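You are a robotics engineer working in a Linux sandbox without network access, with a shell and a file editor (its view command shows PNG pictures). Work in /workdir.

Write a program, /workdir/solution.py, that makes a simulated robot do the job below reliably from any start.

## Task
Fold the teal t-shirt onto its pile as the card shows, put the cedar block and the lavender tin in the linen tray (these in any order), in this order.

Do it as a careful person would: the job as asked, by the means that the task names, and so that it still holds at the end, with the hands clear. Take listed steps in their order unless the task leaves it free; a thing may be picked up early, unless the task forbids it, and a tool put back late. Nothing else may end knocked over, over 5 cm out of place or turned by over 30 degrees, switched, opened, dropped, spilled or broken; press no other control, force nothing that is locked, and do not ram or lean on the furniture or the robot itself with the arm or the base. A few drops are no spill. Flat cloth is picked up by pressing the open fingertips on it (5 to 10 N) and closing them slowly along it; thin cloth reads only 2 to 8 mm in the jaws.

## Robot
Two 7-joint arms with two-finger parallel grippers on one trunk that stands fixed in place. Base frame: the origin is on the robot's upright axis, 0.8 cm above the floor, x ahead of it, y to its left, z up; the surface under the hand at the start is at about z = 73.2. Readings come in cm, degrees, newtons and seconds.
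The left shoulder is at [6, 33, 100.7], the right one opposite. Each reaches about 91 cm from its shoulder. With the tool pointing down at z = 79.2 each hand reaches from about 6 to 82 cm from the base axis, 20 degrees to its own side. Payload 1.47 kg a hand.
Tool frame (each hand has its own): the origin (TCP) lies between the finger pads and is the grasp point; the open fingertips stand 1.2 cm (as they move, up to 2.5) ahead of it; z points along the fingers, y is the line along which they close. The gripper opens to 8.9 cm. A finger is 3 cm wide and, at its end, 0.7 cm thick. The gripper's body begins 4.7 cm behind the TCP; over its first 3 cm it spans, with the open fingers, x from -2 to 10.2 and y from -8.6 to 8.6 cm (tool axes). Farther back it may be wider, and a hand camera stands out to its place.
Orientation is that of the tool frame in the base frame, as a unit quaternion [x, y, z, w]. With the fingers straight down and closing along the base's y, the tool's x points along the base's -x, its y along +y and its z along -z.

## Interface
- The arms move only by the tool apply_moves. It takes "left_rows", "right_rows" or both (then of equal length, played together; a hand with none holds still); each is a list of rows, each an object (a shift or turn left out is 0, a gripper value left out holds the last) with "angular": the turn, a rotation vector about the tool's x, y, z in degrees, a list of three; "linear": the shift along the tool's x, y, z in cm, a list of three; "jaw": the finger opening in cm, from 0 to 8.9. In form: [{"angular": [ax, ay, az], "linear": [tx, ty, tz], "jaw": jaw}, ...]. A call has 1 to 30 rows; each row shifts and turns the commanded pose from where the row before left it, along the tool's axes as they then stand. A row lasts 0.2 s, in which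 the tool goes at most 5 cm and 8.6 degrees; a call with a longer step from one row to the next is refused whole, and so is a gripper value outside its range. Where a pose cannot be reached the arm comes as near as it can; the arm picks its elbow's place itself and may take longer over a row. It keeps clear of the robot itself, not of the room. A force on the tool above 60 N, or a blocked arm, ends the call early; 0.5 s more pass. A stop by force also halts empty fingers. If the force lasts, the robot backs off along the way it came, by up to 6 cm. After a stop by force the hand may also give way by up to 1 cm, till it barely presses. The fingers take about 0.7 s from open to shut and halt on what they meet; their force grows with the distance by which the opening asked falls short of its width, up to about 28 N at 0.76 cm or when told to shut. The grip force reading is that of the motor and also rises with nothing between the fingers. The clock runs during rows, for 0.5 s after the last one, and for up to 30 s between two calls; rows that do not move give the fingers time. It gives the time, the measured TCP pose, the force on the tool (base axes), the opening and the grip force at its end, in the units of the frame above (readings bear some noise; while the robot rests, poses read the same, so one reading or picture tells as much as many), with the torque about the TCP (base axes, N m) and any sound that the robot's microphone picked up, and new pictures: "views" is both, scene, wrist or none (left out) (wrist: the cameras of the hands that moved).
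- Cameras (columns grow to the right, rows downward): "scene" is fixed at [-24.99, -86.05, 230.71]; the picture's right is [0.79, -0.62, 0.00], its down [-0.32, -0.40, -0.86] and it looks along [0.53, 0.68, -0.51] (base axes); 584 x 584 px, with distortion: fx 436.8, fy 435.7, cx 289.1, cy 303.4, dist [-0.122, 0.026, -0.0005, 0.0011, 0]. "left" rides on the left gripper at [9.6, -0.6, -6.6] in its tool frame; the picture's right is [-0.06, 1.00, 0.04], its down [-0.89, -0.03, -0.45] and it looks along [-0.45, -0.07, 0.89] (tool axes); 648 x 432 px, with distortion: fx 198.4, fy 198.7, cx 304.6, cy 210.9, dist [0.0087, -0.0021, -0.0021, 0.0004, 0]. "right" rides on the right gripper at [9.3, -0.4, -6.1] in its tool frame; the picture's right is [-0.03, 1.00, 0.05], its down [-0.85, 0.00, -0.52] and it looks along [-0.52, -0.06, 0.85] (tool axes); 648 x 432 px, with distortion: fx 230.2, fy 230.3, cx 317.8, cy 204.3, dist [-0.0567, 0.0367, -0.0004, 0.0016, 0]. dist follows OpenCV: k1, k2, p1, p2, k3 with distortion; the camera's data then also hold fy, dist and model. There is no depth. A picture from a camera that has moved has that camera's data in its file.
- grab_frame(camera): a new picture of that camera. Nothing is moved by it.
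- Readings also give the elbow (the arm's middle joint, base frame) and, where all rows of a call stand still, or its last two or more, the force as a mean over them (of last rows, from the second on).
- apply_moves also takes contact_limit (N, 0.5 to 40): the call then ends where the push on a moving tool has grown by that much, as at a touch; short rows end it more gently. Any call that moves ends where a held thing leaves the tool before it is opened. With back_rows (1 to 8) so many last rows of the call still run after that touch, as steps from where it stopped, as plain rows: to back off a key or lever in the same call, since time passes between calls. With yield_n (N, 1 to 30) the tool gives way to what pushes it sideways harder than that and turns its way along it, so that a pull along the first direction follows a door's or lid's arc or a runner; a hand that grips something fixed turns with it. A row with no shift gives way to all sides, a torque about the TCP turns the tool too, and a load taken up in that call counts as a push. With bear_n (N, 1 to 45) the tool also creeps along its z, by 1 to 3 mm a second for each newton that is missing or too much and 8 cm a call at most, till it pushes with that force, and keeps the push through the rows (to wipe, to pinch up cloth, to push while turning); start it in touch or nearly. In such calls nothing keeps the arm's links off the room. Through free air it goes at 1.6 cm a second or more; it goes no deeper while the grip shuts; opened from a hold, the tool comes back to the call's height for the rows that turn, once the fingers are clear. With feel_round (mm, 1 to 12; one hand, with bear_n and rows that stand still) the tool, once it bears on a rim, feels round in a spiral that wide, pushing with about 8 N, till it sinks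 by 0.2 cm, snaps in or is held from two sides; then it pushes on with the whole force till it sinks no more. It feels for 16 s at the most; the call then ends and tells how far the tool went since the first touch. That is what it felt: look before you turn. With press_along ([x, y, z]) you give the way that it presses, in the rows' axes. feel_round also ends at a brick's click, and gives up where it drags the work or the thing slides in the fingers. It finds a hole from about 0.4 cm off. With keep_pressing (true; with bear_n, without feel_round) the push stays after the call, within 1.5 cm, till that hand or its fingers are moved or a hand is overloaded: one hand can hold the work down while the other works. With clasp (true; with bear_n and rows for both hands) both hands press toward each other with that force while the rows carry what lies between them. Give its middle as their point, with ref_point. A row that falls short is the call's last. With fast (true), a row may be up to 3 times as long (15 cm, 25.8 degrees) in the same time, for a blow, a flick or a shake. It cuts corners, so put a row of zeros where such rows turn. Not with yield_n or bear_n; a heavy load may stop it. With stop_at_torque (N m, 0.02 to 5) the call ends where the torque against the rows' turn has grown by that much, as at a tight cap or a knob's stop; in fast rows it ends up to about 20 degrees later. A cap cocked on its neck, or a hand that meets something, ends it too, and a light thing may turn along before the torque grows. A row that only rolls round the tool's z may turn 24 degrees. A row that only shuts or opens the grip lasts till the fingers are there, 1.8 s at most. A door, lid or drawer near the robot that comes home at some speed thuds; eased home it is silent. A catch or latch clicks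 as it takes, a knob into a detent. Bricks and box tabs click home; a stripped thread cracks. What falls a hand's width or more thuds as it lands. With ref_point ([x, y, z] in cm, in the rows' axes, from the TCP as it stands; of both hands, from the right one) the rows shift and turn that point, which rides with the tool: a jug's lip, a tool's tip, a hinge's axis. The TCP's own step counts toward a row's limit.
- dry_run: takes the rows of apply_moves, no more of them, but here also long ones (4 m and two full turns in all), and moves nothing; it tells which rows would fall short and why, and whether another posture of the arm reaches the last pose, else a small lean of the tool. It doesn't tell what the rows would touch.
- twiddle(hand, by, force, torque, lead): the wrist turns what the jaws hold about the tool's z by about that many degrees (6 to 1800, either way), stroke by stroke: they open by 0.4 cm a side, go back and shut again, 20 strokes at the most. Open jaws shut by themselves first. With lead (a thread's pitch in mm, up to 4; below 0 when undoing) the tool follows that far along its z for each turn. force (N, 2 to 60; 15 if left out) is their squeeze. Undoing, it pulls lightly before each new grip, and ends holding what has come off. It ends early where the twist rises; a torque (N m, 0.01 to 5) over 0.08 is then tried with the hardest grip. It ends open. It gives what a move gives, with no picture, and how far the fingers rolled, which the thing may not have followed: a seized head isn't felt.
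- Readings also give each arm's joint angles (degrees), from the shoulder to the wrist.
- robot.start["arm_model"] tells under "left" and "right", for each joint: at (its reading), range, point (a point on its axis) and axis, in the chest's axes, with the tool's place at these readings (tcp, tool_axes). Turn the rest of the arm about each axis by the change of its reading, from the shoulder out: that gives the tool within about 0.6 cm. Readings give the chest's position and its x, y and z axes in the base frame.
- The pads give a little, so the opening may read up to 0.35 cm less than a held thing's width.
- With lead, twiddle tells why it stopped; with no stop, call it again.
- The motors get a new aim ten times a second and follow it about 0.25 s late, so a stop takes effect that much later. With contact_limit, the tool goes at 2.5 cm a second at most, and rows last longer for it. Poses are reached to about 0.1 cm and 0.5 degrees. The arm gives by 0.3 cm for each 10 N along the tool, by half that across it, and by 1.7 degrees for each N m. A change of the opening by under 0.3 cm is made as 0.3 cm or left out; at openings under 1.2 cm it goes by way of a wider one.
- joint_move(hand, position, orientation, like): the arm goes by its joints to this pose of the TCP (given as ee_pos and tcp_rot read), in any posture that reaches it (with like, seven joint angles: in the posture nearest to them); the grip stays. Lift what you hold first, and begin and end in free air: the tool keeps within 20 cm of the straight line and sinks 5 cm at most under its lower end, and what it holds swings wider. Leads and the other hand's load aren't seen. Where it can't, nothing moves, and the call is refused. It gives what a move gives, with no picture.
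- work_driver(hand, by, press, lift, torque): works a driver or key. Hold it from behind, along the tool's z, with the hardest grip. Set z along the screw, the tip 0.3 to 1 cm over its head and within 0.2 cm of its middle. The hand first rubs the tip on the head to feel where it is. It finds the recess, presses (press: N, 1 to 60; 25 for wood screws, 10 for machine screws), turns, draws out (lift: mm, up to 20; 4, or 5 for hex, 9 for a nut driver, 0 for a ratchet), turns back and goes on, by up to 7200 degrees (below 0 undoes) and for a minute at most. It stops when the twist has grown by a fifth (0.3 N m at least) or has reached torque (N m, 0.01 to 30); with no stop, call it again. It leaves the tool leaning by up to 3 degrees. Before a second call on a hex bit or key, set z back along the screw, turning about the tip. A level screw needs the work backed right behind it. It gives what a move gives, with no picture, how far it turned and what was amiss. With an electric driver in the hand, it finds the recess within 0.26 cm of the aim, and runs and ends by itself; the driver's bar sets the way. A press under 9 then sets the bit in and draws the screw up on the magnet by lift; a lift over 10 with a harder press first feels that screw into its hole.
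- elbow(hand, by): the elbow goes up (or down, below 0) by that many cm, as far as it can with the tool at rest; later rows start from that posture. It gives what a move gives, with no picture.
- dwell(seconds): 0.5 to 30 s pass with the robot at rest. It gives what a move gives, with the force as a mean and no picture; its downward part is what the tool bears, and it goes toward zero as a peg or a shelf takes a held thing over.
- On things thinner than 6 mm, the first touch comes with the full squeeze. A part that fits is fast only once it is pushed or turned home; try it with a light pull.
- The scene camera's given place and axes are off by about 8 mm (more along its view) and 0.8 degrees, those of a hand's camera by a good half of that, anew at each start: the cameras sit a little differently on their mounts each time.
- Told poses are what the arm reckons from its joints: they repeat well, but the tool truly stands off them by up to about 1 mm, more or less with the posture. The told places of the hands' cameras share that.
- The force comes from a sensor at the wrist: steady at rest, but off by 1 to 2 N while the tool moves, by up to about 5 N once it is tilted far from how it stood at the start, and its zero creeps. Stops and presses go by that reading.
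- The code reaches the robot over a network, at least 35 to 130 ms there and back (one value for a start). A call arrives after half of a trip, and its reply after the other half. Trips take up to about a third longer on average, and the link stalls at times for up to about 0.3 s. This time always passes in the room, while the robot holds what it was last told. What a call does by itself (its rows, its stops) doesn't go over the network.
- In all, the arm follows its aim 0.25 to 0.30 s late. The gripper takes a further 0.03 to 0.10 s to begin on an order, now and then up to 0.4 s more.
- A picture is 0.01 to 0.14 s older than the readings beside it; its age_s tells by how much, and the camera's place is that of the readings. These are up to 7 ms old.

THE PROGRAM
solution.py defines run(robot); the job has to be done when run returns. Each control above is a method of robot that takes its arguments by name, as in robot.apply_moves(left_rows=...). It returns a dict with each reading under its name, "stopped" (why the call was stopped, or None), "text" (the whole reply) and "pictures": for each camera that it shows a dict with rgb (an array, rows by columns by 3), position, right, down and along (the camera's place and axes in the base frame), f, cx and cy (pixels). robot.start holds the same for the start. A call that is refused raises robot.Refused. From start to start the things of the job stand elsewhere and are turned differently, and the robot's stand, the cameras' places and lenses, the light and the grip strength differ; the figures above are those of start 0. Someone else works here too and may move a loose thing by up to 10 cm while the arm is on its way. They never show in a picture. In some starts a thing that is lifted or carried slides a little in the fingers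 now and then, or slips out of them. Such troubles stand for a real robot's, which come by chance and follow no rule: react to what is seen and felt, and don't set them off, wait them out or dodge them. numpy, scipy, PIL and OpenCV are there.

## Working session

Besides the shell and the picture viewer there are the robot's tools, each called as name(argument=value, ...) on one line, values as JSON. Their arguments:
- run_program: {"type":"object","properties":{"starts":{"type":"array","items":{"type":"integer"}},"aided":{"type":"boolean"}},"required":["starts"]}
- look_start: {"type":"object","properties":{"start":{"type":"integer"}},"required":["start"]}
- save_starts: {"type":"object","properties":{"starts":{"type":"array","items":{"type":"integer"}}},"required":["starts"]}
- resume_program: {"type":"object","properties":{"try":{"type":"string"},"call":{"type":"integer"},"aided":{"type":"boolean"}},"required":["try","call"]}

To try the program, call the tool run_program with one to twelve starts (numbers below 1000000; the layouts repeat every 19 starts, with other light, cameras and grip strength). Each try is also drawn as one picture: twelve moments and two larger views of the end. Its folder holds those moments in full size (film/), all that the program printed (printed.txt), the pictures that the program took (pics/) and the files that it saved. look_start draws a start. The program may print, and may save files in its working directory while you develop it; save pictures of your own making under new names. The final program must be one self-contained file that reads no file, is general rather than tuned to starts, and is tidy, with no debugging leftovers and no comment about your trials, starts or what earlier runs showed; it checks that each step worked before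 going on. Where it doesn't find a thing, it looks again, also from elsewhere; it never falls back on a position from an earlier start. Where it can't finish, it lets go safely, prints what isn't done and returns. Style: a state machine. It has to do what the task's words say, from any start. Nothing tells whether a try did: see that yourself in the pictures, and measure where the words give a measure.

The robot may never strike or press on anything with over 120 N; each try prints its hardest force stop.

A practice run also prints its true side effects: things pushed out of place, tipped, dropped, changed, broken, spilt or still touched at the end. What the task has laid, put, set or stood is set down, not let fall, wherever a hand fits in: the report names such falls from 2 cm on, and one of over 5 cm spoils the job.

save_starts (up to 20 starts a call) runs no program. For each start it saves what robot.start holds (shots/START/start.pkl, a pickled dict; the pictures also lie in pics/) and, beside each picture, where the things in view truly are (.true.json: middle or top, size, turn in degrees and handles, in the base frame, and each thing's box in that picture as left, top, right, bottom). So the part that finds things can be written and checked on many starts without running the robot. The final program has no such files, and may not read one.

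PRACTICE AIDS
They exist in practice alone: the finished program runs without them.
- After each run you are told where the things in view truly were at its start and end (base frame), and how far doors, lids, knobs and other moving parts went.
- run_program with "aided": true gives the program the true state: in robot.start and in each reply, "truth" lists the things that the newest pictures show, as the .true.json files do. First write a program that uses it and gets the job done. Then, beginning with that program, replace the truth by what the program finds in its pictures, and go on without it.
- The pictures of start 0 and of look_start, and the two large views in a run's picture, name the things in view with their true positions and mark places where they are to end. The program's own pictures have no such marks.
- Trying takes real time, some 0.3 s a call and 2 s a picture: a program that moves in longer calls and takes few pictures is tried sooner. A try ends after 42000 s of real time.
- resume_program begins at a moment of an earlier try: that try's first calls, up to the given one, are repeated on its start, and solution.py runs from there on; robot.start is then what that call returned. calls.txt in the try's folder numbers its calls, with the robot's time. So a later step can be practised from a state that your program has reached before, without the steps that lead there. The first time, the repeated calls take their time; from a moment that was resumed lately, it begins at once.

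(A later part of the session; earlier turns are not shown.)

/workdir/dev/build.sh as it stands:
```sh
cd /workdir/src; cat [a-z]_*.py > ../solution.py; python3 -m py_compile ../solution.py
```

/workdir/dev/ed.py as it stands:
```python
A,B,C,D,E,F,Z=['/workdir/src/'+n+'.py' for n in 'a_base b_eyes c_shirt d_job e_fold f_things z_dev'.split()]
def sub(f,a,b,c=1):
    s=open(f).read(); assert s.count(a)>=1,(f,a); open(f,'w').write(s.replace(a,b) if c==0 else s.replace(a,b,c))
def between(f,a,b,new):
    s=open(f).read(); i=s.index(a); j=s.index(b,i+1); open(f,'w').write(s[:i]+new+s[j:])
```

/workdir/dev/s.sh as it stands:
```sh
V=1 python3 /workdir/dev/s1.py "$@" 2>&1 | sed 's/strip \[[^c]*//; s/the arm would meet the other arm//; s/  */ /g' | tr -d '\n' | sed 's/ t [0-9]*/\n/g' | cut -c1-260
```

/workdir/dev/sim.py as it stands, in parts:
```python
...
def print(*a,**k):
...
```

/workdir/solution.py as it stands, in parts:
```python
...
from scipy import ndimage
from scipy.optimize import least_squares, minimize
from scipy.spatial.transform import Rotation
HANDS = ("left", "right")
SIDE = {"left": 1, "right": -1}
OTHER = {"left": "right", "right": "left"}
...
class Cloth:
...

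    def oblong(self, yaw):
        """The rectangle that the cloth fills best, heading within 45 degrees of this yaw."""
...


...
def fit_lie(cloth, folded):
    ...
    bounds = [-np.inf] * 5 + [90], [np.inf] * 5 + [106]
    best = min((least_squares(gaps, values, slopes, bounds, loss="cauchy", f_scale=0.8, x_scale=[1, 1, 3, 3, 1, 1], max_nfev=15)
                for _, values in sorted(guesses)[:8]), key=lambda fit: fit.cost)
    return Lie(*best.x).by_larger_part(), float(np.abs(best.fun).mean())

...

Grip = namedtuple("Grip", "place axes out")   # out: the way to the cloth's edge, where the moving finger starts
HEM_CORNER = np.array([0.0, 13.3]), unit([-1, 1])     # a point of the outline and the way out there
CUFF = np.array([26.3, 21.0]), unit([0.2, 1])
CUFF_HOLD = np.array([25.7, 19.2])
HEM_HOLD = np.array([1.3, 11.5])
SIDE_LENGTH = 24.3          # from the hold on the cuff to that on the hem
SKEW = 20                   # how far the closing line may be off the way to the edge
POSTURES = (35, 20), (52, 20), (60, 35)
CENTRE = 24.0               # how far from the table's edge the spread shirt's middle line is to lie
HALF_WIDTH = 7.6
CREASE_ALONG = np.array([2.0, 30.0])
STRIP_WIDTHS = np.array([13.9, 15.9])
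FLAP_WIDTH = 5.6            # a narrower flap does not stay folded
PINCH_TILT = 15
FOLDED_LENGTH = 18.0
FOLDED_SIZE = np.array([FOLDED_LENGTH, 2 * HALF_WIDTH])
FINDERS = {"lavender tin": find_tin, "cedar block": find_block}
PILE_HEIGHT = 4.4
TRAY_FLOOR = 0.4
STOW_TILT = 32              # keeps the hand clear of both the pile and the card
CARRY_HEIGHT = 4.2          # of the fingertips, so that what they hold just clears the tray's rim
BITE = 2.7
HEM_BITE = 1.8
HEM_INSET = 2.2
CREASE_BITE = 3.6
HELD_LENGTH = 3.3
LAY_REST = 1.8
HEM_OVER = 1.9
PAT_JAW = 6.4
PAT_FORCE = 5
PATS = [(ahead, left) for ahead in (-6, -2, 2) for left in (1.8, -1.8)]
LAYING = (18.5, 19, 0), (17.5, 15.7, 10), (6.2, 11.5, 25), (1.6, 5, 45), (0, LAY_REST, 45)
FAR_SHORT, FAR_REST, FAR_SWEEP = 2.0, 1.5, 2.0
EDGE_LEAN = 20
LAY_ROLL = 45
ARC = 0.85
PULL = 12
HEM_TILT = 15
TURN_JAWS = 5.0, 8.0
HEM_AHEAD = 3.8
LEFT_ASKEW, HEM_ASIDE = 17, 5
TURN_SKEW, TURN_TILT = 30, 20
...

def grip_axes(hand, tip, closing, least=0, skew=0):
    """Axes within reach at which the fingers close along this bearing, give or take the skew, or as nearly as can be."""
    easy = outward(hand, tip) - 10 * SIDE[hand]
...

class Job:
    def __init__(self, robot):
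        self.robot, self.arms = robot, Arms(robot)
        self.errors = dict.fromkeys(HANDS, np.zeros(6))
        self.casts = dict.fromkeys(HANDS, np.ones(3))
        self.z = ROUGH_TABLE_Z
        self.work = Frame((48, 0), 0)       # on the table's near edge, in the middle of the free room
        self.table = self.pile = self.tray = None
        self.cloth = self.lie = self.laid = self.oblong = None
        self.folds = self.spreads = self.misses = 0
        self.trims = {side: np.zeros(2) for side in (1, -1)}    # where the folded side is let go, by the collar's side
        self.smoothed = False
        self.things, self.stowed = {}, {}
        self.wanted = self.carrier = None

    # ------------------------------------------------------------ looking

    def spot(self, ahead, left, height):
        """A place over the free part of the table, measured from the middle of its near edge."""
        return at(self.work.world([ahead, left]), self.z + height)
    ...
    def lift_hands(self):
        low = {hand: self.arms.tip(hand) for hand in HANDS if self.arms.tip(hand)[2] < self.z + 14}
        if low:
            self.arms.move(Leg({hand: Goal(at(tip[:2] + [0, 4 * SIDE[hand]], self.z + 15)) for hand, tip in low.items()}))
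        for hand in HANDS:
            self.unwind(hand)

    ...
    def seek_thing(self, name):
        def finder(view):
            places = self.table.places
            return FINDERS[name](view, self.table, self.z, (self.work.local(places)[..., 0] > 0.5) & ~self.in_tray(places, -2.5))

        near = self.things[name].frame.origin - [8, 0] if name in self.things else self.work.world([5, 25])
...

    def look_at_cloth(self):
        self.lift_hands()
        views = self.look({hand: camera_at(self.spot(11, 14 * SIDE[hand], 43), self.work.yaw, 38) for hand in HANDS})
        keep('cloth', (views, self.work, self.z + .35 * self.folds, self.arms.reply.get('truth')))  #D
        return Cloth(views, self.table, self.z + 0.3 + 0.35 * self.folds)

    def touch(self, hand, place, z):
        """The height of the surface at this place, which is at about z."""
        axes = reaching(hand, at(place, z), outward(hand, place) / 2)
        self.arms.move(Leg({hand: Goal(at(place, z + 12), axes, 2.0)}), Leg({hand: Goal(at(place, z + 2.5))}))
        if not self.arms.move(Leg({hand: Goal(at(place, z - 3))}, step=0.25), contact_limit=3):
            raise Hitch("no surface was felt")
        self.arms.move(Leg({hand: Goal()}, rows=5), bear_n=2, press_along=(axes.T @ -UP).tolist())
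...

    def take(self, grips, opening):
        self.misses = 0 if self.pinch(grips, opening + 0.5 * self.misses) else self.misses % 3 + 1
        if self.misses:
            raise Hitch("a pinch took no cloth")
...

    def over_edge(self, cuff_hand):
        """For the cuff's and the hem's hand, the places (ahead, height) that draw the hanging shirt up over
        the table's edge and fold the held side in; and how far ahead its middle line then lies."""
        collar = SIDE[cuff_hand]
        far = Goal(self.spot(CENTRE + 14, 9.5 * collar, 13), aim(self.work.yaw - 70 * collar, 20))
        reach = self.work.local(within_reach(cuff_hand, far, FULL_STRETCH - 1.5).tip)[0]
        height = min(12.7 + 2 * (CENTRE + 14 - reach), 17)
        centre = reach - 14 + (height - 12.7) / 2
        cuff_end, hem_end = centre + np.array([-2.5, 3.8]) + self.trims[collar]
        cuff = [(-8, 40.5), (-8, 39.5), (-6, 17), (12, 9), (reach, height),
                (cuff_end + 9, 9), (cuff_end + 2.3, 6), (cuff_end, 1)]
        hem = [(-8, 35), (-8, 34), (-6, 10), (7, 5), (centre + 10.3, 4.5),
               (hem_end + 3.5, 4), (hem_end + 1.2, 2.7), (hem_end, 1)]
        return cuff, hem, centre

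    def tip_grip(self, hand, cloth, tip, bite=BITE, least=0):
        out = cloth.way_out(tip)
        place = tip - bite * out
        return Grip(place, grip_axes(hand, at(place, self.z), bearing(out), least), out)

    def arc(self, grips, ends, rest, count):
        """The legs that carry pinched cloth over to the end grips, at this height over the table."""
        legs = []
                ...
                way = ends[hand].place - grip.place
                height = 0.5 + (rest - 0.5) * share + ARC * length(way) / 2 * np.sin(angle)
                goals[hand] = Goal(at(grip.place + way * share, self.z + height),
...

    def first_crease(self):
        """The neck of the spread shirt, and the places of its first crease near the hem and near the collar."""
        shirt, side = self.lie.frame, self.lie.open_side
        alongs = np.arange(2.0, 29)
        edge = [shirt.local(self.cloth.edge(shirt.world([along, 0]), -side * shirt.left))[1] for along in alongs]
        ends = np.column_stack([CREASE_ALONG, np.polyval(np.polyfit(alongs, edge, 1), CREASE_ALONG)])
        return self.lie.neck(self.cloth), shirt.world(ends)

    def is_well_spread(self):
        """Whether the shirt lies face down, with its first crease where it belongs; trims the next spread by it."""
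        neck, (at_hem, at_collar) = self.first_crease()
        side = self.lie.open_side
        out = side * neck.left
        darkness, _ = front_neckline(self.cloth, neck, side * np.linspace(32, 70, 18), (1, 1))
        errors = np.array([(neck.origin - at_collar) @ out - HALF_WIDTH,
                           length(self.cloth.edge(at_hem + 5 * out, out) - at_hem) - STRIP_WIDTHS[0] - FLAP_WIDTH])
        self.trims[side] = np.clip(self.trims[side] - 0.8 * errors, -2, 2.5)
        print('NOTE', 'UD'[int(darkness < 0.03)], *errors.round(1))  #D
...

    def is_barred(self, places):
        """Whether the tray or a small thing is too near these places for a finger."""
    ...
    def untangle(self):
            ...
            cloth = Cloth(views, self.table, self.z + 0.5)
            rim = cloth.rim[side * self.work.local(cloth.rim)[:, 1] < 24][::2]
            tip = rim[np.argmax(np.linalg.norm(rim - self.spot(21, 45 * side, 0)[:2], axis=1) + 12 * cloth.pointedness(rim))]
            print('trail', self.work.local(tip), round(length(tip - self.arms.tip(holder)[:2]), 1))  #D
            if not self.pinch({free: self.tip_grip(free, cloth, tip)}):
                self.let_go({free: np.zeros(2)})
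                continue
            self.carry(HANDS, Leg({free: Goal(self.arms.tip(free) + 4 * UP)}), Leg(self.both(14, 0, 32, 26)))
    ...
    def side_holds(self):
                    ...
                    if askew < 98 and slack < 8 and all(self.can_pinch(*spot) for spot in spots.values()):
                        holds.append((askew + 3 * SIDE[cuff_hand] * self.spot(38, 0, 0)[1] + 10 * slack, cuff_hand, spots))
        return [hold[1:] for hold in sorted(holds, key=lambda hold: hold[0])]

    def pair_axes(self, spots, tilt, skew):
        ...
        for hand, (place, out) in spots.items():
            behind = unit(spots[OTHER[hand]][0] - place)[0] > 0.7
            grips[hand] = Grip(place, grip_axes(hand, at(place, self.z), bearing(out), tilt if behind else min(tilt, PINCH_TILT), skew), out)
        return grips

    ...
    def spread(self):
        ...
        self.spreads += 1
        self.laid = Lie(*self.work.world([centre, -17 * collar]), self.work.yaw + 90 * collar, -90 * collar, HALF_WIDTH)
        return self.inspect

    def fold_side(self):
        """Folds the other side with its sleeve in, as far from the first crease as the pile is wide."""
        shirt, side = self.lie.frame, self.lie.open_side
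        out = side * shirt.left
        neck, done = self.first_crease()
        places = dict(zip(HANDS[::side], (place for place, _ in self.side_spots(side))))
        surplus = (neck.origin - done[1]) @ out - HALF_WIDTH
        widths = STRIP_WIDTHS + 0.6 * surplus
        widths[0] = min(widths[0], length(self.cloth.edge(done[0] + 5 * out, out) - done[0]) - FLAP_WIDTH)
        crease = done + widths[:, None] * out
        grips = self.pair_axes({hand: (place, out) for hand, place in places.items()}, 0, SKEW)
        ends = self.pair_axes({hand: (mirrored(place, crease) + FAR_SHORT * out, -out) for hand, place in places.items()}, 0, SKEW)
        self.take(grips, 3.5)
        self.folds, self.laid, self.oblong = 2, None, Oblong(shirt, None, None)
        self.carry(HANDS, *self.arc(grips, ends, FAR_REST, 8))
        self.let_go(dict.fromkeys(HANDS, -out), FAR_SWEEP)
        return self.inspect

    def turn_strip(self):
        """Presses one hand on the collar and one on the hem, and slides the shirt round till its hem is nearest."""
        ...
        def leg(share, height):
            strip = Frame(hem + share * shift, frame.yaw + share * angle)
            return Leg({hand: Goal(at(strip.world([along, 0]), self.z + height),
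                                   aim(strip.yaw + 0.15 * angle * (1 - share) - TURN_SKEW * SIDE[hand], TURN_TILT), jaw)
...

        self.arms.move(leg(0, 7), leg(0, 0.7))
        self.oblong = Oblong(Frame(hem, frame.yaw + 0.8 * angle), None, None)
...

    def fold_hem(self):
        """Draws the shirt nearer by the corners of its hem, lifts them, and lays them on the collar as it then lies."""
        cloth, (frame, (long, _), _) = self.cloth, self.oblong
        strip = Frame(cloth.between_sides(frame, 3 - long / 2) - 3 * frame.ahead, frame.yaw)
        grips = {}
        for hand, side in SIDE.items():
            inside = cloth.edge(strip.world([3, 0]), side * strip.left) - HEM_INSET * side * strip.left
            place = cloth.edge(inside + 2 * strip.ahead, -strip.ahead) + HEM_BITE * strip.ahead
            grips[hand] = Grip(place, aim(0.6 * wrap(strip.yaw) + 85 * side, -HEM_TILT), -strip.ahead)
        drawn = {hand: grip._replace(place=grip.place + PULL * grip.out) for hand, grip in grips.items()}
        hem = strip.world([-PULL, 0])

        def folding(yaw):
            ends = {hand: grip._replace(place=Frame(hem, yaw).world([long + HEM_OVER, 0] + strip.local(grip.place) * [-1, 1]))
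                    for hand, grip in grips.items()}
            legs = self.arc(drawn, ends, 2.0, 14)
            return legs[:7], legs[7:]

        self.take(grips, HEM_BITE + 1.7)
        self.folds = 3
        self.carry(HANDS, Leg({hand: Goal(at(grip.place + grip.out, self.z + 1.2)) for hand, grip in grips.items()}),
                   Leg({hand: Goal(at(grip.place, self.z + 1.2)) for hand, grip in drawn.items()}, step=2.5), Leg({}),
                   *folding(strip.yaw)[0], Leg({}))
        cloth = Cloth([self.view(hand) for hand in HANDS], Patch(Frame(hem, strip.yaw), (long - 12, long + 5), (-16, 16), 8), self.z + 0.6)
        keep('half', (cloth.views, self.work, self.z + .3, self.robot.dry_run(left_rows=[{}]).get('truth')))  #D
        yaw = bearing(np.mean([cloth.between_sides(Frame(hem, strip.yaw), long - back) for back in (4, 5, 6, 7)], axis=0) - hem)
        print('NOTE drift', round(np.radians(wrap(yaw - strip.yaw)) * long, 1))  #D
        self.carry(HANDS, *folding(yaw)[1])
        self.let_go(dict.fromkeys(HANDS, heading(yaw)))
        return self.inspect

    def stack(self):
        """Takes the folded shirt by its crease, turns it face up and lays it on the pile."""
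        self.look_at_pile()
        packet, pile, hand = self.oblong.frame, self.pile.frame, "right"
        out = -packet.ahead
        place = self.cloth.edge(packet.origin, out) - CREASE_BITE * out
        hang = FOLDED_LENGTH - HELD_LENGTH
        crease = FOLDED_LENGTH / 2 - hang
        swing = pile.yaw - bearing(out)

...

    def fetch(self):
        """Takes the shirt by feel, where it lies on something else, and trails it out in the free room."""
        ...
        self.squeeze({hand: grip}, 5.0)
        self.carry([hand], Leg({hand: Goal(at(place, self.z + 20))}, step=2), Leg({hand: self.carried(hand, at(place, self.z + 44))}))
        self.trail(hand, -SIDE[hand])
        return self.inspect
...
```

View /workdir/view/a.png

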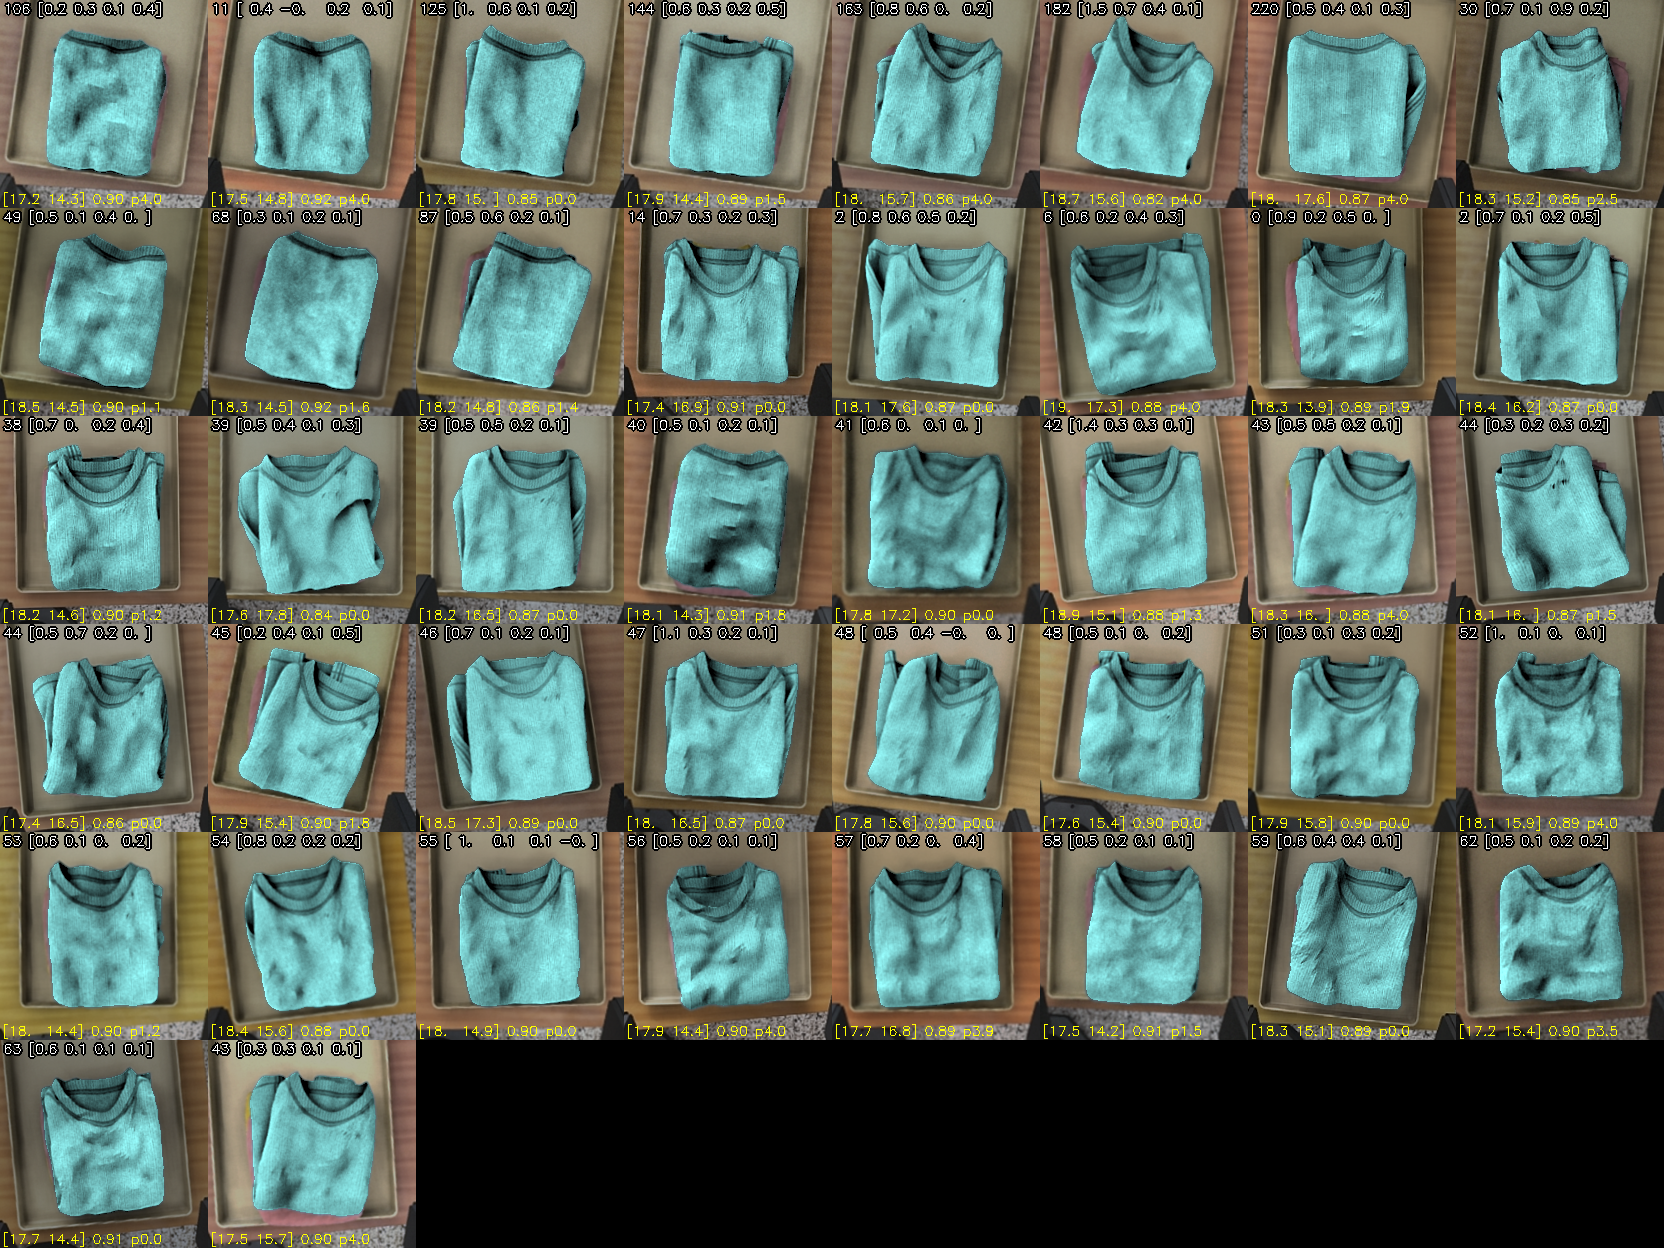

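```bash
cd /workdir/dev; cp -r ../src src30; cat > e28.py <<'EOF'
from ed import *
G='/workdir/src/g_run.py'
between(D,"Grip = namedtuple","def grip_axes",'''Grip = namedtuple("Grip", "place axes out")     # out: the way to the cloth's edge, where the moving finger starts

# Spreading
HEM_CORNER = np.array([0.0, 13.3]), unit([-1, 1])       # a point of the outline and the way out there
CUFF = np.array([26.3, 21.0]), unit([0.2, 1])
HEM_HOLD = np.array([1.3, 11.5])
CUFF_HOLD = np.array([25.7, 19.2])
SIDE_LENGTH = 24.3          # from the hold on the cuff to that on the hem
SKEW = 20                   # how far the closing line may be off the way to the edge
PINCH_TILT = 15
POSTURES = (35, 20), (52, 20), (60, 35)                 # tilts and skews that keep the two hands apart
CENTRE = 24.0               # from the table's edge to the spread shirt's middle line
NECK_TO_CREASE = 7.15
FRONT_DARKNESS = 0.03       # a neckline that shows darker than this is the front's

# Folding
FOLDED_SIZE = np.array([18.0, 15.1])
CREASE_ALONG = np.array([2.0, 30.0])                    # two places on a side's crease, from the hem
STRIP_WIDTHS = np.array([13.8, 15.8])                   # between the two creases there
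FLAP_WIDTH = 5.6            # a narrower flap does not stay folded
TIP_BITE, HEM_BITE, CREASE_BITE = 2.7, 1.8, 3.6         # how far inside the cloth's edge the fingers meet
HEM_AHEAD, HEM_ASIDE, STRIP_ASKEW = 3.8, 5, 17          # how the strip has to lie for both hands to reach its hem
TURN_JAWS, TURN_SKEW, TURN_TILT = (5.0, 8.0), 30, 20
HEM_INSET = 2.2
HEM_PULL = 12               # brings the collar within reach
HEM_OVER = 1.9              # makes up for the cloth that is gathered in the fingers

# Stacking
PILE_HEIGHT = 4.4
HANG = 14.7                 # how far the folded shirt hangs from the fingers
CREASE_LEAN = 20
LAYING = (18.5, 19, 0), (17.5, 15.7, 10), (6.2, 11.5, 25), (1.6, 5, 45), (0, 1.8, 45)   # ahead, height, lean
PATS = [(ahead, left) for ahead in (-6, -2, 2) for left in (1.8, -1.8)]
PAT_JAW, PAT_FORCE = 6.4, 5
LEEWAY = 1.3                # of the folded shirt's size and edges

# Stowing
FINDERS = {"lavender tin": find_tin, "cedar block": find_block}
TRAY_FLOOR = 0.4
STOW_TILT = 32              # keeps the hand clear of both the pile and the card
CARRY_HEIGHT = 4.2          # of the fingertips, so that what they hold just clears the tray's rim

MOST_VISITS, MOST_SHIRT_VISITS = 12, 70                 # to one state, before the job is given up


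''')
sub(D,'"""Axes within reach at which the fingers close along this bearing, give or take the skew, or as nearly as can be."""','"""Axes within reach at which the fingers close as nearly along this bearing as the skew demands."""')
sub(D,"def grip_axes(hand, tip, closing, least=0, skew=0)","def grip_axes(hand, tip, closing, least, skew=0)")
between(D,"class Job:","    # ------------------------------------------------------------ looking",'''class Job:
    """What is known of the table, the means to look and to handle cloth, and the states."""

    def __init__(self, robot):
        self.robot, self.arms = robot, Arms(robot)
        self.errors = dict.fromkeys(HANDS, np.zeros(6))
        self.casts = dict.fromkeys(HANDS, np.ones(3))
        self.z = ROUGH_TABLE_Z
        self.work = Frame((48, 0), 0)                       # on the table's near edge, amid the free room
        self.table = self.pile = self.tray = None
        self.cloth = self.lie = self.oblong = None          # the shirt as last seen
        self.laid = None                                    # the lie that the last spread aimed at
        self.trims = dict.fromkeys((1, -1), np.zeros(2))    # of a spread's cuff and hem, by the collar's side
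        self.folds = self.spreads = self.misses = 0
        self.smoothed = False
        self.things, self.stowed = {}, {}
        self.wanted = self.carrier = None

''')
between(D,"        low = {hand: self.arms.tip(hand)","        for hand in HANDS:\n            self.unwind",'''        goals = {hand: Goal(at(self.arms.tip(hand)[:2] + [0, 4 * SIDE[hand]], self.z + 15))
                 for hand in HANDS if self.arms.tip(hand)[2] < self.z + 14}
        if goals:
            self.arms.move(Leg(goals))
''')
sub(D,'''            places = self.table.places
            return FINDERS[name](view, self.table, self.z, (self.work.local(places)[..., 0] > 0.5) & ~self.in_tray(places, -2.5))
''','''            on_table = (self.work.local(self.table.places)[..., 0] > 0.5) & ~self.in_tray(self.table.places, -2.5)
            return FINDERS[name](view, self.table, self.z, on_table)
''')
between(D,"    def look_at_cloth","    def touch",'''    def look_at_cloth(self):
        """The shirt as both hands' cameras see it from above, or else from farther out."""
        self.lift_hands()
        for ahead, aside in (11, 14), (8, 34):
            views = self.look({hand: camera_at(self.spot(ahead, aside * side, 43), self.work.yaw, 38)
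                               for hand, side in SIDE.items()})
            keep('cloth', (views, self.work, self.z + .35 * self.folds, self.arms.reply.get('truth')))  #D
            with suppress(Hitch):
                return Cloth(views, self.table, self.z + 0.3 + 0.35 * self.folds)
        raise Hitch("the shirt was not found")

''')
sub(D,"    def take(self, grips, opening):\n",'    def take(self, grips, opening):\n        """Pinches the cloth, with a wider bite after each miss."""\n')
between(D,"    def over_edge","    def arc(",'''    def over_edge(self, cuff_hand):
        """For the cuff's and the hem's hand, the places (ahead, height) that draw the hanging shirt up over
        the table's edge and fold the held side in; and how far ahead its middle line then lies."""
        collar = SIDE[cuff_hand]
        cuff_trim, hem_trim = self.trims[collar]
        far = Goal(self.spot(CENTRE + 14, 9.5 * collar, 13), aim(self.work.yaw - 70 * collar, 20))
        reach = self.work.local(within_reach(cuff_hand, far, FULL_STRETCH - 1.5).tip)[0]
        rise = min(2 * (CENTRE + 14 - reach), 4.3)
        centre, height = reach - 14 + rise / 2, 12.7 + rise - cuff_trim
        cuff_end, hem_end = centre - 2.5 + cuff_trim / 2, centre + 4 + hem_trim
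        cuff = [(-8, 40.5), (-8, 39.5), (-6, 17), (12, 9), (reach, height),
                (cuff_end + 9, 9), (cuff_end + 2.3, 6), (cuff_end, 1)]
        hem = [(-8, 35), (-8, 34), (-6, 10), (7, 5), (centre + 10.3, 4.5),
               (hem_end + 3.5, 4), (hem_end + 1.2, 2.7), (hem_end, 1)]
        return cuff, hem, centre

    def tip_grip(self, hand, cloth, tip, least=0):
        out = cloth.way_out(tip)
        place = tip - TIP_BITE * out
        return Grip(place, grip_axes(hand, at(place, self.z), bearing(out), least), out)

''')
sub(D,"ARC * length(way) / 2","0.425 * length(way)")
between(E,"    def is_well_spread","    def is_barred",'''    def is_well_spread(self):
        """Whether the shirt lies face down, with its first crease where it belongs; trims the next spread by it."""
        side, (_, surplus) = self.lie.open_side, self.first_crease()
        darkness, _ = front_neckline(self.cloth, self.lie.neck(self.cloth), side * np.linspace(32, 70, 18), (1, 1))
        self.trims[side] = np.clip(self.trims[side] - 0.7 * surplus, -1.5, [3.5, 2])
        print('NOTE', 'UD'[int(darkness < 0.03)], *surplus.round(1))  #D
        return darkness < FRONT_DARKNESS and -1.3 < surplus[0] < 1.2 and -1.5 < surplus[1] < 2

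''')
between(E,"    def first_crease","    def is_well_spread",'''    def first_crease(self):
        """Two places on the spread shirt's first crease, and how much too far it is from the neck and the free hem."""
        shirt, out = self.lie.frame, self.lie.open_side * self.lie.frame.left
        alongs = np.arange(2.0, 29)
        edge = [shirt.local(self.cloth.edge(shirt.world([along, 0]), -out))[1] for along in alongs]
        crease = shirt.world(np.column_stack([CREASE_ALONG, np.polyval(np.polyfit(alongs, edge, 1), CREASE_ALONG)]))
        to_neck = (self.lie.neck(self.cloth).origin - crease[1]) @ out
        to_hem = (self.cloth.edge(crease[0] + 5 * out, out) - crease[0]) @ out
        return crease, np.array([to_neck - NECK_TO_CREASE, to_hem - STRIP_WIDTHS[0] - FLAP_WIDTH])

''')
between(E,"    def fold_side","    def turn_strip",'''    def fold_side(self):
        """Folds the other side with its sleeve in, as far from the first crease as the pile is wide."""
        shirt, side = self.lie.frame, self.lie.open_side
        out = side * shirt.left
        done, (at_neck, at_hem) = self.first_crease()
        crease = done + np.outer(STRIP_WIDTHS + [min(at_neck / 2, at_hem), at_neck / 2], out)
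        places = {hand: place for hand, (place, _) in zip(HANDS[::side], self.side_spots(side))}
        grips = self.pair_axes({hand: (places[hand], out) for hand in HANDS}, 0, SKEW)
        ends = self.pair_axes({hand: (mirrored(places[hand], crease) + 2 * out, -out) for hand in HANDS}, 0, SKEW)
        self.take(grips, 3.5)
        self.folds, self.laid, self.oblong = 2, None, Oblong(shirt, None, None)
        self.carry(HANDS, *self.arc(grips, ends, 1.5, 8))
        self.let_go(dict.fromkeys(HANDS, -out))
        return self.inspect

''')
sub(E,"LEFT_ASKEW","STRIP_ASKEW")
between(E,"            return Leg({hand: Goal(at(strip.world([along, 0])","        self.arms.move(leg(0, 7)",'''            yaw = strip.yaw + 0.15 * angle * (1 - share)
            return Leg({hand: Goal(at(strip.world([along, 0]), self.z + height),
                                   aim(yaw - TURN_SKEW * SIDE[hand], TURN_TILT), jaw)
                        for hand, (along, jaw) in roles.items()}, step=2.5 if height < 1 else 4.8)

''')
between(E,"    def fold_hem","    def fetch",'''    def fold_hem(self):
        """Draws the shirt nearer by the corners of its hem, lifts them, and lays them on the collar as it then lies."""
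        cloth, (frame, (long, _), _) = self.cloth, self.oblong
        strip = Frame(cloth.between_sides(frame, 3 - long / 2) - 3 * frame.ahead, frame.yaw)
        nearer = Frame(strip.world([-HEM_PULL, 0]), strip.yaw)
        grips, drawn, targets = {}, {}, {}
        for hand, side in SIDE.items():
            inside = cloth.edge(strip.world([3, 0]), side * strip.left) - HEM_INSET * side * strip.left
            place = cloth.edge(inside + 2 * strip.ahead, -strip.ahead) + HEM_BITE * strip.ahead
            grips[hand] = Grip(place, aim(0.6 * wrap(strip.yaw) + 85 * side, -PINCH_TILT), -strip.ahead)
            drawn[hand] = grips[hand]._replace(place=place - HEM_PULL * strip.ahead)
            targets[hand] = [long + HEM_OVER, 0] + strip.local(place) * [-1, 1]

        def folding(yaw):
            ends = {hand: grips[hand]._replace(place=Frame(nearer.origin, yaw).world(targets[hand])) for hand in HANDS}
            return self.arc(drawn, ends, 2.0, 14)

        self.take(grips, HEM_BITE + 1.7)
        self.folds = 3
        self.carry(HANDS, Leg({hand: Goal(at(grips[hand].place - strip.ahead, self.z + 1.2)) for hand in HANDS}),
                   Leg({hand: Goal(at(drawn[hand].place, self.z + 1.2)) for hand in HANDS}, step=2.5), Leg({}),
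                   *folding(strip.yaw)[:7], Leg({}))
        collar_end = Cloth([self.view(hand) for hand in HANDS],
                           Patch(nearer, (long - 12, long + 5), (-16, 16), 8), self.z + 0.6)
        middle = np.mean([collar_end.between_sides(nearer, long - back) for back in (4, 5, 6, 7)], axis=0)
        print('NOTE drift', round(nearer.local(middle)[1], 1))  #D
        self.carry(HANDS, *folding(bearing(middle - nearer.origin))[7:])
        self.let_go(dict.fromkeys(HANDS, unit(middle - nearer.origin)))
        return self.inspect

    def stacking(self, yaw, roll):
        """The grip on the folded shirt's crease, the legs that lay it face up on the pile, and those that leave it."""
        packet, pile = self.oblong.frame, self.pile.frame
        place = self.cloth.edge(packet.origin, -packet.ahead) + CREASE_BITE * packet.ahead
        first_yaw = wrap(yaw - pile.yaw + packet.yaw + 180)

        def over(ahead, height, lean, jaw=None):
            tip = at(pile.world([FOLDED_SIZE[0] / 2 - HANG + ahead, 0]), self.pile.top + height)
            return Leg({"right": Goal(tip, leaning(aim(yaw, 0), pile.yaw, min(lean, roll)), jaw)},
                       rows=3 if jaw else 1, step=2.5, ramp=True)

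        halfway = at((2 * place + pile.origin) / 3, self.pile.top + HANG + 4)
        legs = [Leg({"right": Goal(at(place + packet.ahead, self.z + 6), aim(first_yaw, 0), 0.0)}, step=2.5),
                Leg({"right": Goal(at(place + 6 * packet.ahead, self.z + HANG + 2))}, step=2.5),
                Leg({"right": Goal(halfway, aim((first_yaw + yaw) / 2, 0))}), *[over(*stage) for stage in LAYING]]
        away = [over(-1, 2.6, roll, 3.5), over(-5.5, 2.8, roll), over(-5, 10, 15)]
        return {"right": Grip(place, leaning(aim(first_yaw, 0), packet.yaw, CREASE_LEAN), -packet.ahead)}, legs, away

    def stack(self):
        """Takes the folded shirt by its crease, turns it face up and lays it on the pile."""
        self.look_at_pile()
        swing = self.pile.frame.yaw - self.oblong.frame.yaw + 180
        yaws = sorted(wrap(self.pile.frame.yaw + np.array([90, -90])), key=lambda yaw: abs(yaw) + abs(wrap(yaw - swing)))
        ways = [self.stacking(yaw, roll) for roll in (45, 30, 15) for yaw in yaws]
        self.arms.move(Leg({"right": Goal(at(self.oblong.frame.world([-5, 0]), self.z + 16), aim(0, 0))}))
        for grips, legs, away in ways:
            if self.arms.can_move(*self.approach(grips), *legs, *away):
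                self.take(grips, CREASE_BITE + 2.15)
                self.carry(grips, *legs)
                self.arms.move(*away)
                self.smoothed = False
                return self.check_stack
        raise Hitch("the arm finds no way onto the pile")

    def check_stack(self):
        """Sees whether the shirt lies on the pile as the card shows; if not, it is folded anew."""
        pile, patch = self.pile.frame, Patch.around(self.pile.frame.origin, 30, 8)
        view = self.look_down(pile.origin, 34)
        cloth = self.cloth = Cloth([view], patch, self.pile.top + 1.5)
        frame, size, filled = cloth.oblong(pile.yaw)
        rim = pile.local(cloth.rim)
        neck = Frame(cloth.edge(frame.origin, frame.ahead) - 0.5 * frame.ahead, frame.yaw)
        darkness, off_centre = front_neckline(cloth, neck, np.linspace(-70, 70, 36), (1.5, 3.5))
        uncovered = (is_pink(view.top(patch, self.pile.top)) & self.in_tray(patch.places)
                     & (pile.local(patch.places)[..., 0] > -FOLDED_SIZE[0] / 2))
        leeway = LEEWAY if self.smoothed else LEEWAY + 0.5
        self.report(view); print('NOTE neck', round(darkness, 2), round(off_centre, 1), 'pink', uncovered.sum() // 64, 'out', round(cloth.sticking_out(frame), 1))  #D
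        neat = (np.abs(size - FOLDED_SIZE).max() < leeway and filled > 0.84 and cloth.sticking_out(frame) < leeway
                and np.abs(np.array([rim.max(axis=0), -rim.min(axis=0)]) - FOLDED_SIZE / 2).max() < leeway
                and abs(wrap(frame.yaw - pile.yaw)) < 8 and uncovered.sum() < 45 * patch.scale ** 2
                and darkness > FRONT_DARKNESS and abs(off_centre) < leeway + 0.3)
        if not neat:
            return self.fetch
        return self.take_stock if self.smoothed else self.smooth

    def smooth(self):
        """Pats the shirt on the pile flat."""
        pile = self.pile.frame

        def over(place, height, step=4.8):
            tip = at(pile.world(place), self.pile.top + height)
            return Leg({"right": Goal(tip, aim(pile.yaw, 0), PAT_JAW)}, step=step)

        for place in PATS:
            self.arms.move(over(place, 5), over(place, 2.5))
            self.arms.move(over(place, 0.2, 0.4), contact_limit=PAT_FORCE)
            self.arms.move(over(place, 5))
        self.smoothed = True
        return self.check_stack

''')
sub(C,"    def oblong(self, yaw):",'''    def sticking_out(self, frame):
        """How far the cloth sticks out, at most, beyond the main run of one of its four sides in this frame."""
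        sides = [Frame(frame.origin, frame.yaw + way) for way in (0, 90, 180, 270)]
        runs = [[self.edge(side.world([0, left]), side.ahead) for left in np.arange(-6, 6.1, 0.5)] for side in sides]
        return max(side.local(self.rim)[:, 0].max() - np.percentile(side.local(run)[:, 0], 60)
                   for side, run in zip(sides, runs))

    def oblong(self, yaw):''')
sub(E,'''        self.laid = Lie(*self.work.world([centre, -17 * collar]), self.work.yaw + 90 * collar, -90 * collar, HALF_WIDTH)
''','''        hem = self.work.world([centre, -17 * collar])
        self.laid = Lie(*hem, self.work.yaw + 90 * collar, -90 * collar, NECK_TO_CREASE)
''')
sub(E,'''            rim = cloth.rim[side * self.work.local(cloth.rim)[:, 1] < 24][::2]
            tip = rim[np.argmax(np.linalg.norm(rim - self.spot(21, 45 * side, 0)[:2], axis=1) + 12 * cloth.pointedness(rim))]
''','''            rim = cloth.rim[side * self.work.local(cloth.rim)[:, 1] < 24][::2]
            if not len(rim):
                raise Hitch("the shirt does not trail on the table")
            distance = np.linalg.norm(rim - self.work.world([21, 45 * side]), axis=1)
            tip = rim[np.argmax(distance + 12 * cloth.pointedness(rim))]
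''')
sub(E,'''                        holds.append((askew + 3 * SIDE[cuff_hand] * self.spot(38, 0, 0)[1] + 10 * slack, cuff_hand, spots))
''','''                        effort = askew + 10 * slack + 3 * SIDE[cuff_hand] * self.spot(38, 0, 0)[1]
                        holds.append((effort, cuff_hand, spots))
''')
sub(E,'''            behind = unit(spots[OTHER[hand]][0] - place)[0] > 0.7
            grips[hand] = Grip(place, grip_axes(hand, at(place, self.z), bearing(out), tilt if behind else min(tilt, PINCH_TILT), skew), out)
''','''            least = tilt if unit(spots[OTHER[hand]][0] - place)[0] > 0.7 else min(tilt, PINCH_TILT)
            grips[hand] = Grip(place, grip_axes(hand, at(place, self.z), bearing(out), least, skew), out)
''')
sub(E,'''step=2), Leg({hand: self.carried(hand, at(place, self.z + 44))}))''','''step=2),
                   Leg({hand: self.carried(hand, at(place, self.z + 44))}))''')
sub(C,'''    best = min((least_squares(gaps, values, slopes, bounds, loss="cauchy", f_scale=0.8, x_scale=[1, 1, 3, 3, 1, 1], max_nfev=15)
                for _, values in sorted(guesses)[:8]), key=lambda fit: fit.cost)
''','''    fits = [least_squares(gaps, values, slopes, bounds, loss="cauchy", f_scale=0.8, x_scale=[1, 1, 3, 3, 1, 1],
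                          max_nfev=15) for _, values in sorted(guesses)[:8]]
    best = min(fits, key=lambda fit: fit.cost)
''')
sub(A,"least_squares, minimize","least_squares")
EOF
python3 e28.py; sh build.sh; cat > final.sh <<'EOF'
cd /workdir/src; cat [a-y]_*.py | grep -v '#D$' > ../solution.py; python3 -m py_compile ../solution.py
EOF
sh final.sh; awk 'length>120{print FILENAME": "FNR": "length}' ../solution.py; python3 -m pyflakes ../solution.py; python3 -m pycodestyle --max-line-length=120 ../solution.py; python3 - <<'EOF'
import re,ast,builtins
s=open('/workdir/solution.py').read(); t=ast.parse(s)
names=[n.name for n in ast.walk(t) if isinstance(n,(ast.FunctionDef,ast.ClassDef))]+[n.id for n in ast.walk(t) if isinstance(n,ast.Name) and isinstance(n.ctx,ast.Store)]+[n.attr for n in ast.walk(t) if isinstance(n,ast.Attribute) and isinstance(n.ctx,ast.Store)]
print('once',[n for n in set(names) if len(re.findall(r'\b'+n+r'\b',s))<2])
d=set(names)|{a.arg for a in ast.walk(t) if isinstance(a,ast.arg)}|{a.asname or a.name for a in ast.walk(t) if isinstance(a,ast.alias)}|set(dir(builtins))
print('undefined',{n.id for n in ast.walk(t) if isinstance(n,ast.Name)}-d)
for f in ast.walk(t):
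    if isinstance(f,ast.FunctionDef):
        st={n.id for n in ast.walk(f) if isinstance(n,ast.Name) and isinstance(n.ctx,ast.Store)}|{a.arg for a in f.args.args}; ld={n.id for n in ast.walk(f) if isinstance(n,ast.Name) and isinstance(n.ctx,ast.Load)}
        if st-ld-{'_','self'}: print(f.name,st-ld-{'_','self'})
print(len(s.split('\n')))
EOF
sh build.sh; sh s.sh fold_hem+ fold_side+ turn_strip- stack spread- cuffs+ 2>&1 | cut -c1-130
```

```text
../solution.py: 965: 124
../solution.py: 1328: 121
../solution.py: 1403: 123
../solution.py: 1422: 126
../solution.py: 1458: 121
once ['force']
undefined {'refusal', 'hitch'}
1528
fold_hem+ (45, -10, -6) NOTE drift 0.1 ins clear 5 body 26 wind [ 21 27 29 134]
fold_hem+ (50, -10, 6) NOTE drift 0.1 ins clear 5 body 29 wind [ 19 28 36 140]
fold_hem+ (45, 0, 7) NOTE drift 0.1 ins clear 5 body 26 wind [ 19 33 24 146]
fold_hem+ (50, 0, -7) NOTE drift 0.1 ins clear 5 body 28 wind [ 27 22 28 127]
fold_hem+ (45, 12, -5) NOTE drift -0.1 ins clear 5 body 25 wind [ 17 38 34 114]
fold_hem+ (50, 12, 5) NOTE drift -0.1 ins clear 5 body 30 wind [ 18 26 34 118]
fold_side+ (45, -10, -6) ins clear 4 body 32 wind [27 29 29 67]
fold_side+ (50, -10, 6) ins clear 4 body 33 wind [25 35 36 73]
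fold_side+ (45, 0, 7) ins clear 2 body 31 wind [24 18 28 62]
fold_side+ (50, 0, -7) ins clear 4 body 33 wind [20 19 29 70]
fold_side+ (45, 12, -5) ins clear 2 body 30 wind [36 30 34 71]
fold_side+ (50, 12, 5) ins clear 3 body 33 wind [23 34 34 63]
turn_strip- (45, -10, -6) ins clear 10 body 27 wind [32 44 38 91]
turn_strip- (50, -10, 6) ins clear 6 body 33 wind [19 39 37 81]
turn_strip- (45, 0, 7) ins clear 9 body 27 wind [ 61 37 43 109]
turn_strip- (50, 0, -7) ins clear 8 body 31 wind [ 34 35 40 108]
turn_strip- (45, 12, -5) ins clear 10 body 22 wind [ 86 60 63 129]
turn_strip- (50, 12, 5) ins clear 6 body 25 wind [ 60 38 49 119]
stack (45, -10, -6)  dry: right row 9 short 0.1 62 q[ 10 -3 -29 146 133 10 -172]che clear 18 body 27 wind [75 94 62 74]
stack (50, -10, 6)  dry: right row 9 short 0.1 40 q[ -12 15 0 126 107 14 -172]che clear 18 body 28 wind [ 42 30 117 82]
stack (45, 0, 7)  dry: right row 9 short 0.1 54 q[ 19 7 -21 135 131 10 -172]che clear 18 body 29 wind [ 34 23 143 79]
stack (50, 0, -7) che clear 18 body 28 wind [ 40 49 28 105]
stack (45, 12, -5)  dry: right row 12 short 1.3 1 q[-62 -29 89 178 -2 -36 -46] dry: right row 9 short 0.1 66 q[ -8 -5 15 149 -136 
stack (50, 12, 5) che clear 18 body 22 wind [ 75 78 64 110]
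spread- (45, -10, -6) spread right centre 24.0 askew -18 35 20 ins clear 6 body 27 wind [74 67 63 98]
spread- (50, -10, 6) spread right centre 24.0 askew -18 35 20 ins clear 6 body 27 wind [ 42 52 51 103]
spread- (45, 0, 7) spread right centre 24.0 askew -18 35 20 ins clear 6 body 28 wind [41 26 41 85]
spread- (50, 0, -7) spread right centre 24.0 askew -18 35 20 ins clear 6 body 30 wind [30 16 31 91]
spread- (45, 12, -5) spread right centre 24.0 askew -18 35 20 ins clear 6 body 16 wind [124 124 63 114]
spread- (50, 12, 5) spread right centre 24.0 askew -18 35 20 ins clear 6 body 31 wind [ 51 46 51 101]
cuffs+ (45, -10, -6) span 44.0 ins clear 16 body 29 wind [37 59 38 69]
cuffs+ (50, -10, 6) span 44.0 ins clear 17 body 32 wind [47 67 36 74]
cuffs+ (45, 0, 7) span 44.0 ins clear 18 body 20 wind [36 57 30 65]
cuffs+ (50, 0, -7) span 44.0 ins clear 13 body 25 wind [41 60 28 78]
cuffs+ (45, 12, -5) span 44.0 ins clear 14 body 28 wind [55 82 38 94]
cuffs+ (50, 12, 5) span 44.0 ins clear 16 body 30 wind [26 40 36 75]
python3.13: No module named pyflakes
python3.13: No module named pycodestyle
```

```bash
cd /workdir && ls src dev && sh dev/final.sh && wc -l solution.py && awk 'length>120 {print FILENAME": "FNR": "$0}' solution.py
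```

```text
dev:
base.py
build.sh
cam.py
d_job12.py
d_job15.py
d_job16.py
dv.py
e1.py
e10.py
e11.py
e2.py
e24.py
e24b.py
e25.py
e26.py
e27.py
e28.py
e3.py
e4.py
e5.py
e6.py
e7.py
e8.py
e9.py
ed.py
fc.py
fd.py
final.sh
fm.py
fv.py
hf.py
hv.py
k2.py
k3.py
k4.py
kin.py
kv.py
lg.sh
lib.py
lv.py
m.sh
mo.py
mock.py
mp.py
ms.py
nv.py
off.py
pk.py
pv.py
s.sh
s1.py
s2.py
sheet.py
sim.py
sp.py
src17
src21
src22
src23
src25
src30
st.py
sv.py
t1.py
t2.py
t3.py
t4.py
tv.py
uv.py
z10.py
z12.py
z14.py
z15.py
z16.py

src:
a_base.py
b_eyes.py
c_shirt.py
d_job.py
e_fold.py
f_things.py
g_run.py
z_dev.py
1527 solution.py
solution.py: 965:         for x, y, height, yaw, tilt in (58, 25, 34, -65, 35), (62, 30, 34, 45, 5), (45, 22, 36, 0, 62), (54, 22, 48, 0, 34):
solution.py: 1328:         yaws = sorted(wrap(self.pile.frame.yaw + np.array([90, -90])), key=lambda yaw: abs(yaw) + abs(wrap(yaw - swing)))
solution.py: 1403:         seen = {name: find(view, patch, self.z + TRAY_FLOOR, self.in_tray(patch.places)) for name, find in FINDERS.items()}
solution.py: 1422:         handy = abs(wrap(bearing(axes[:, 2]) - outward("right", place))) < 45 and stretch("right", place, axes) < EASY_STRETCH
solution.py: 1458:         self.arms.move(Leg({hand: Goal(tip + 0.05 * UP, None, min(self.arms.gap(hand) + 1.8, WIDE))}, rows=4, ramp=True),
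```

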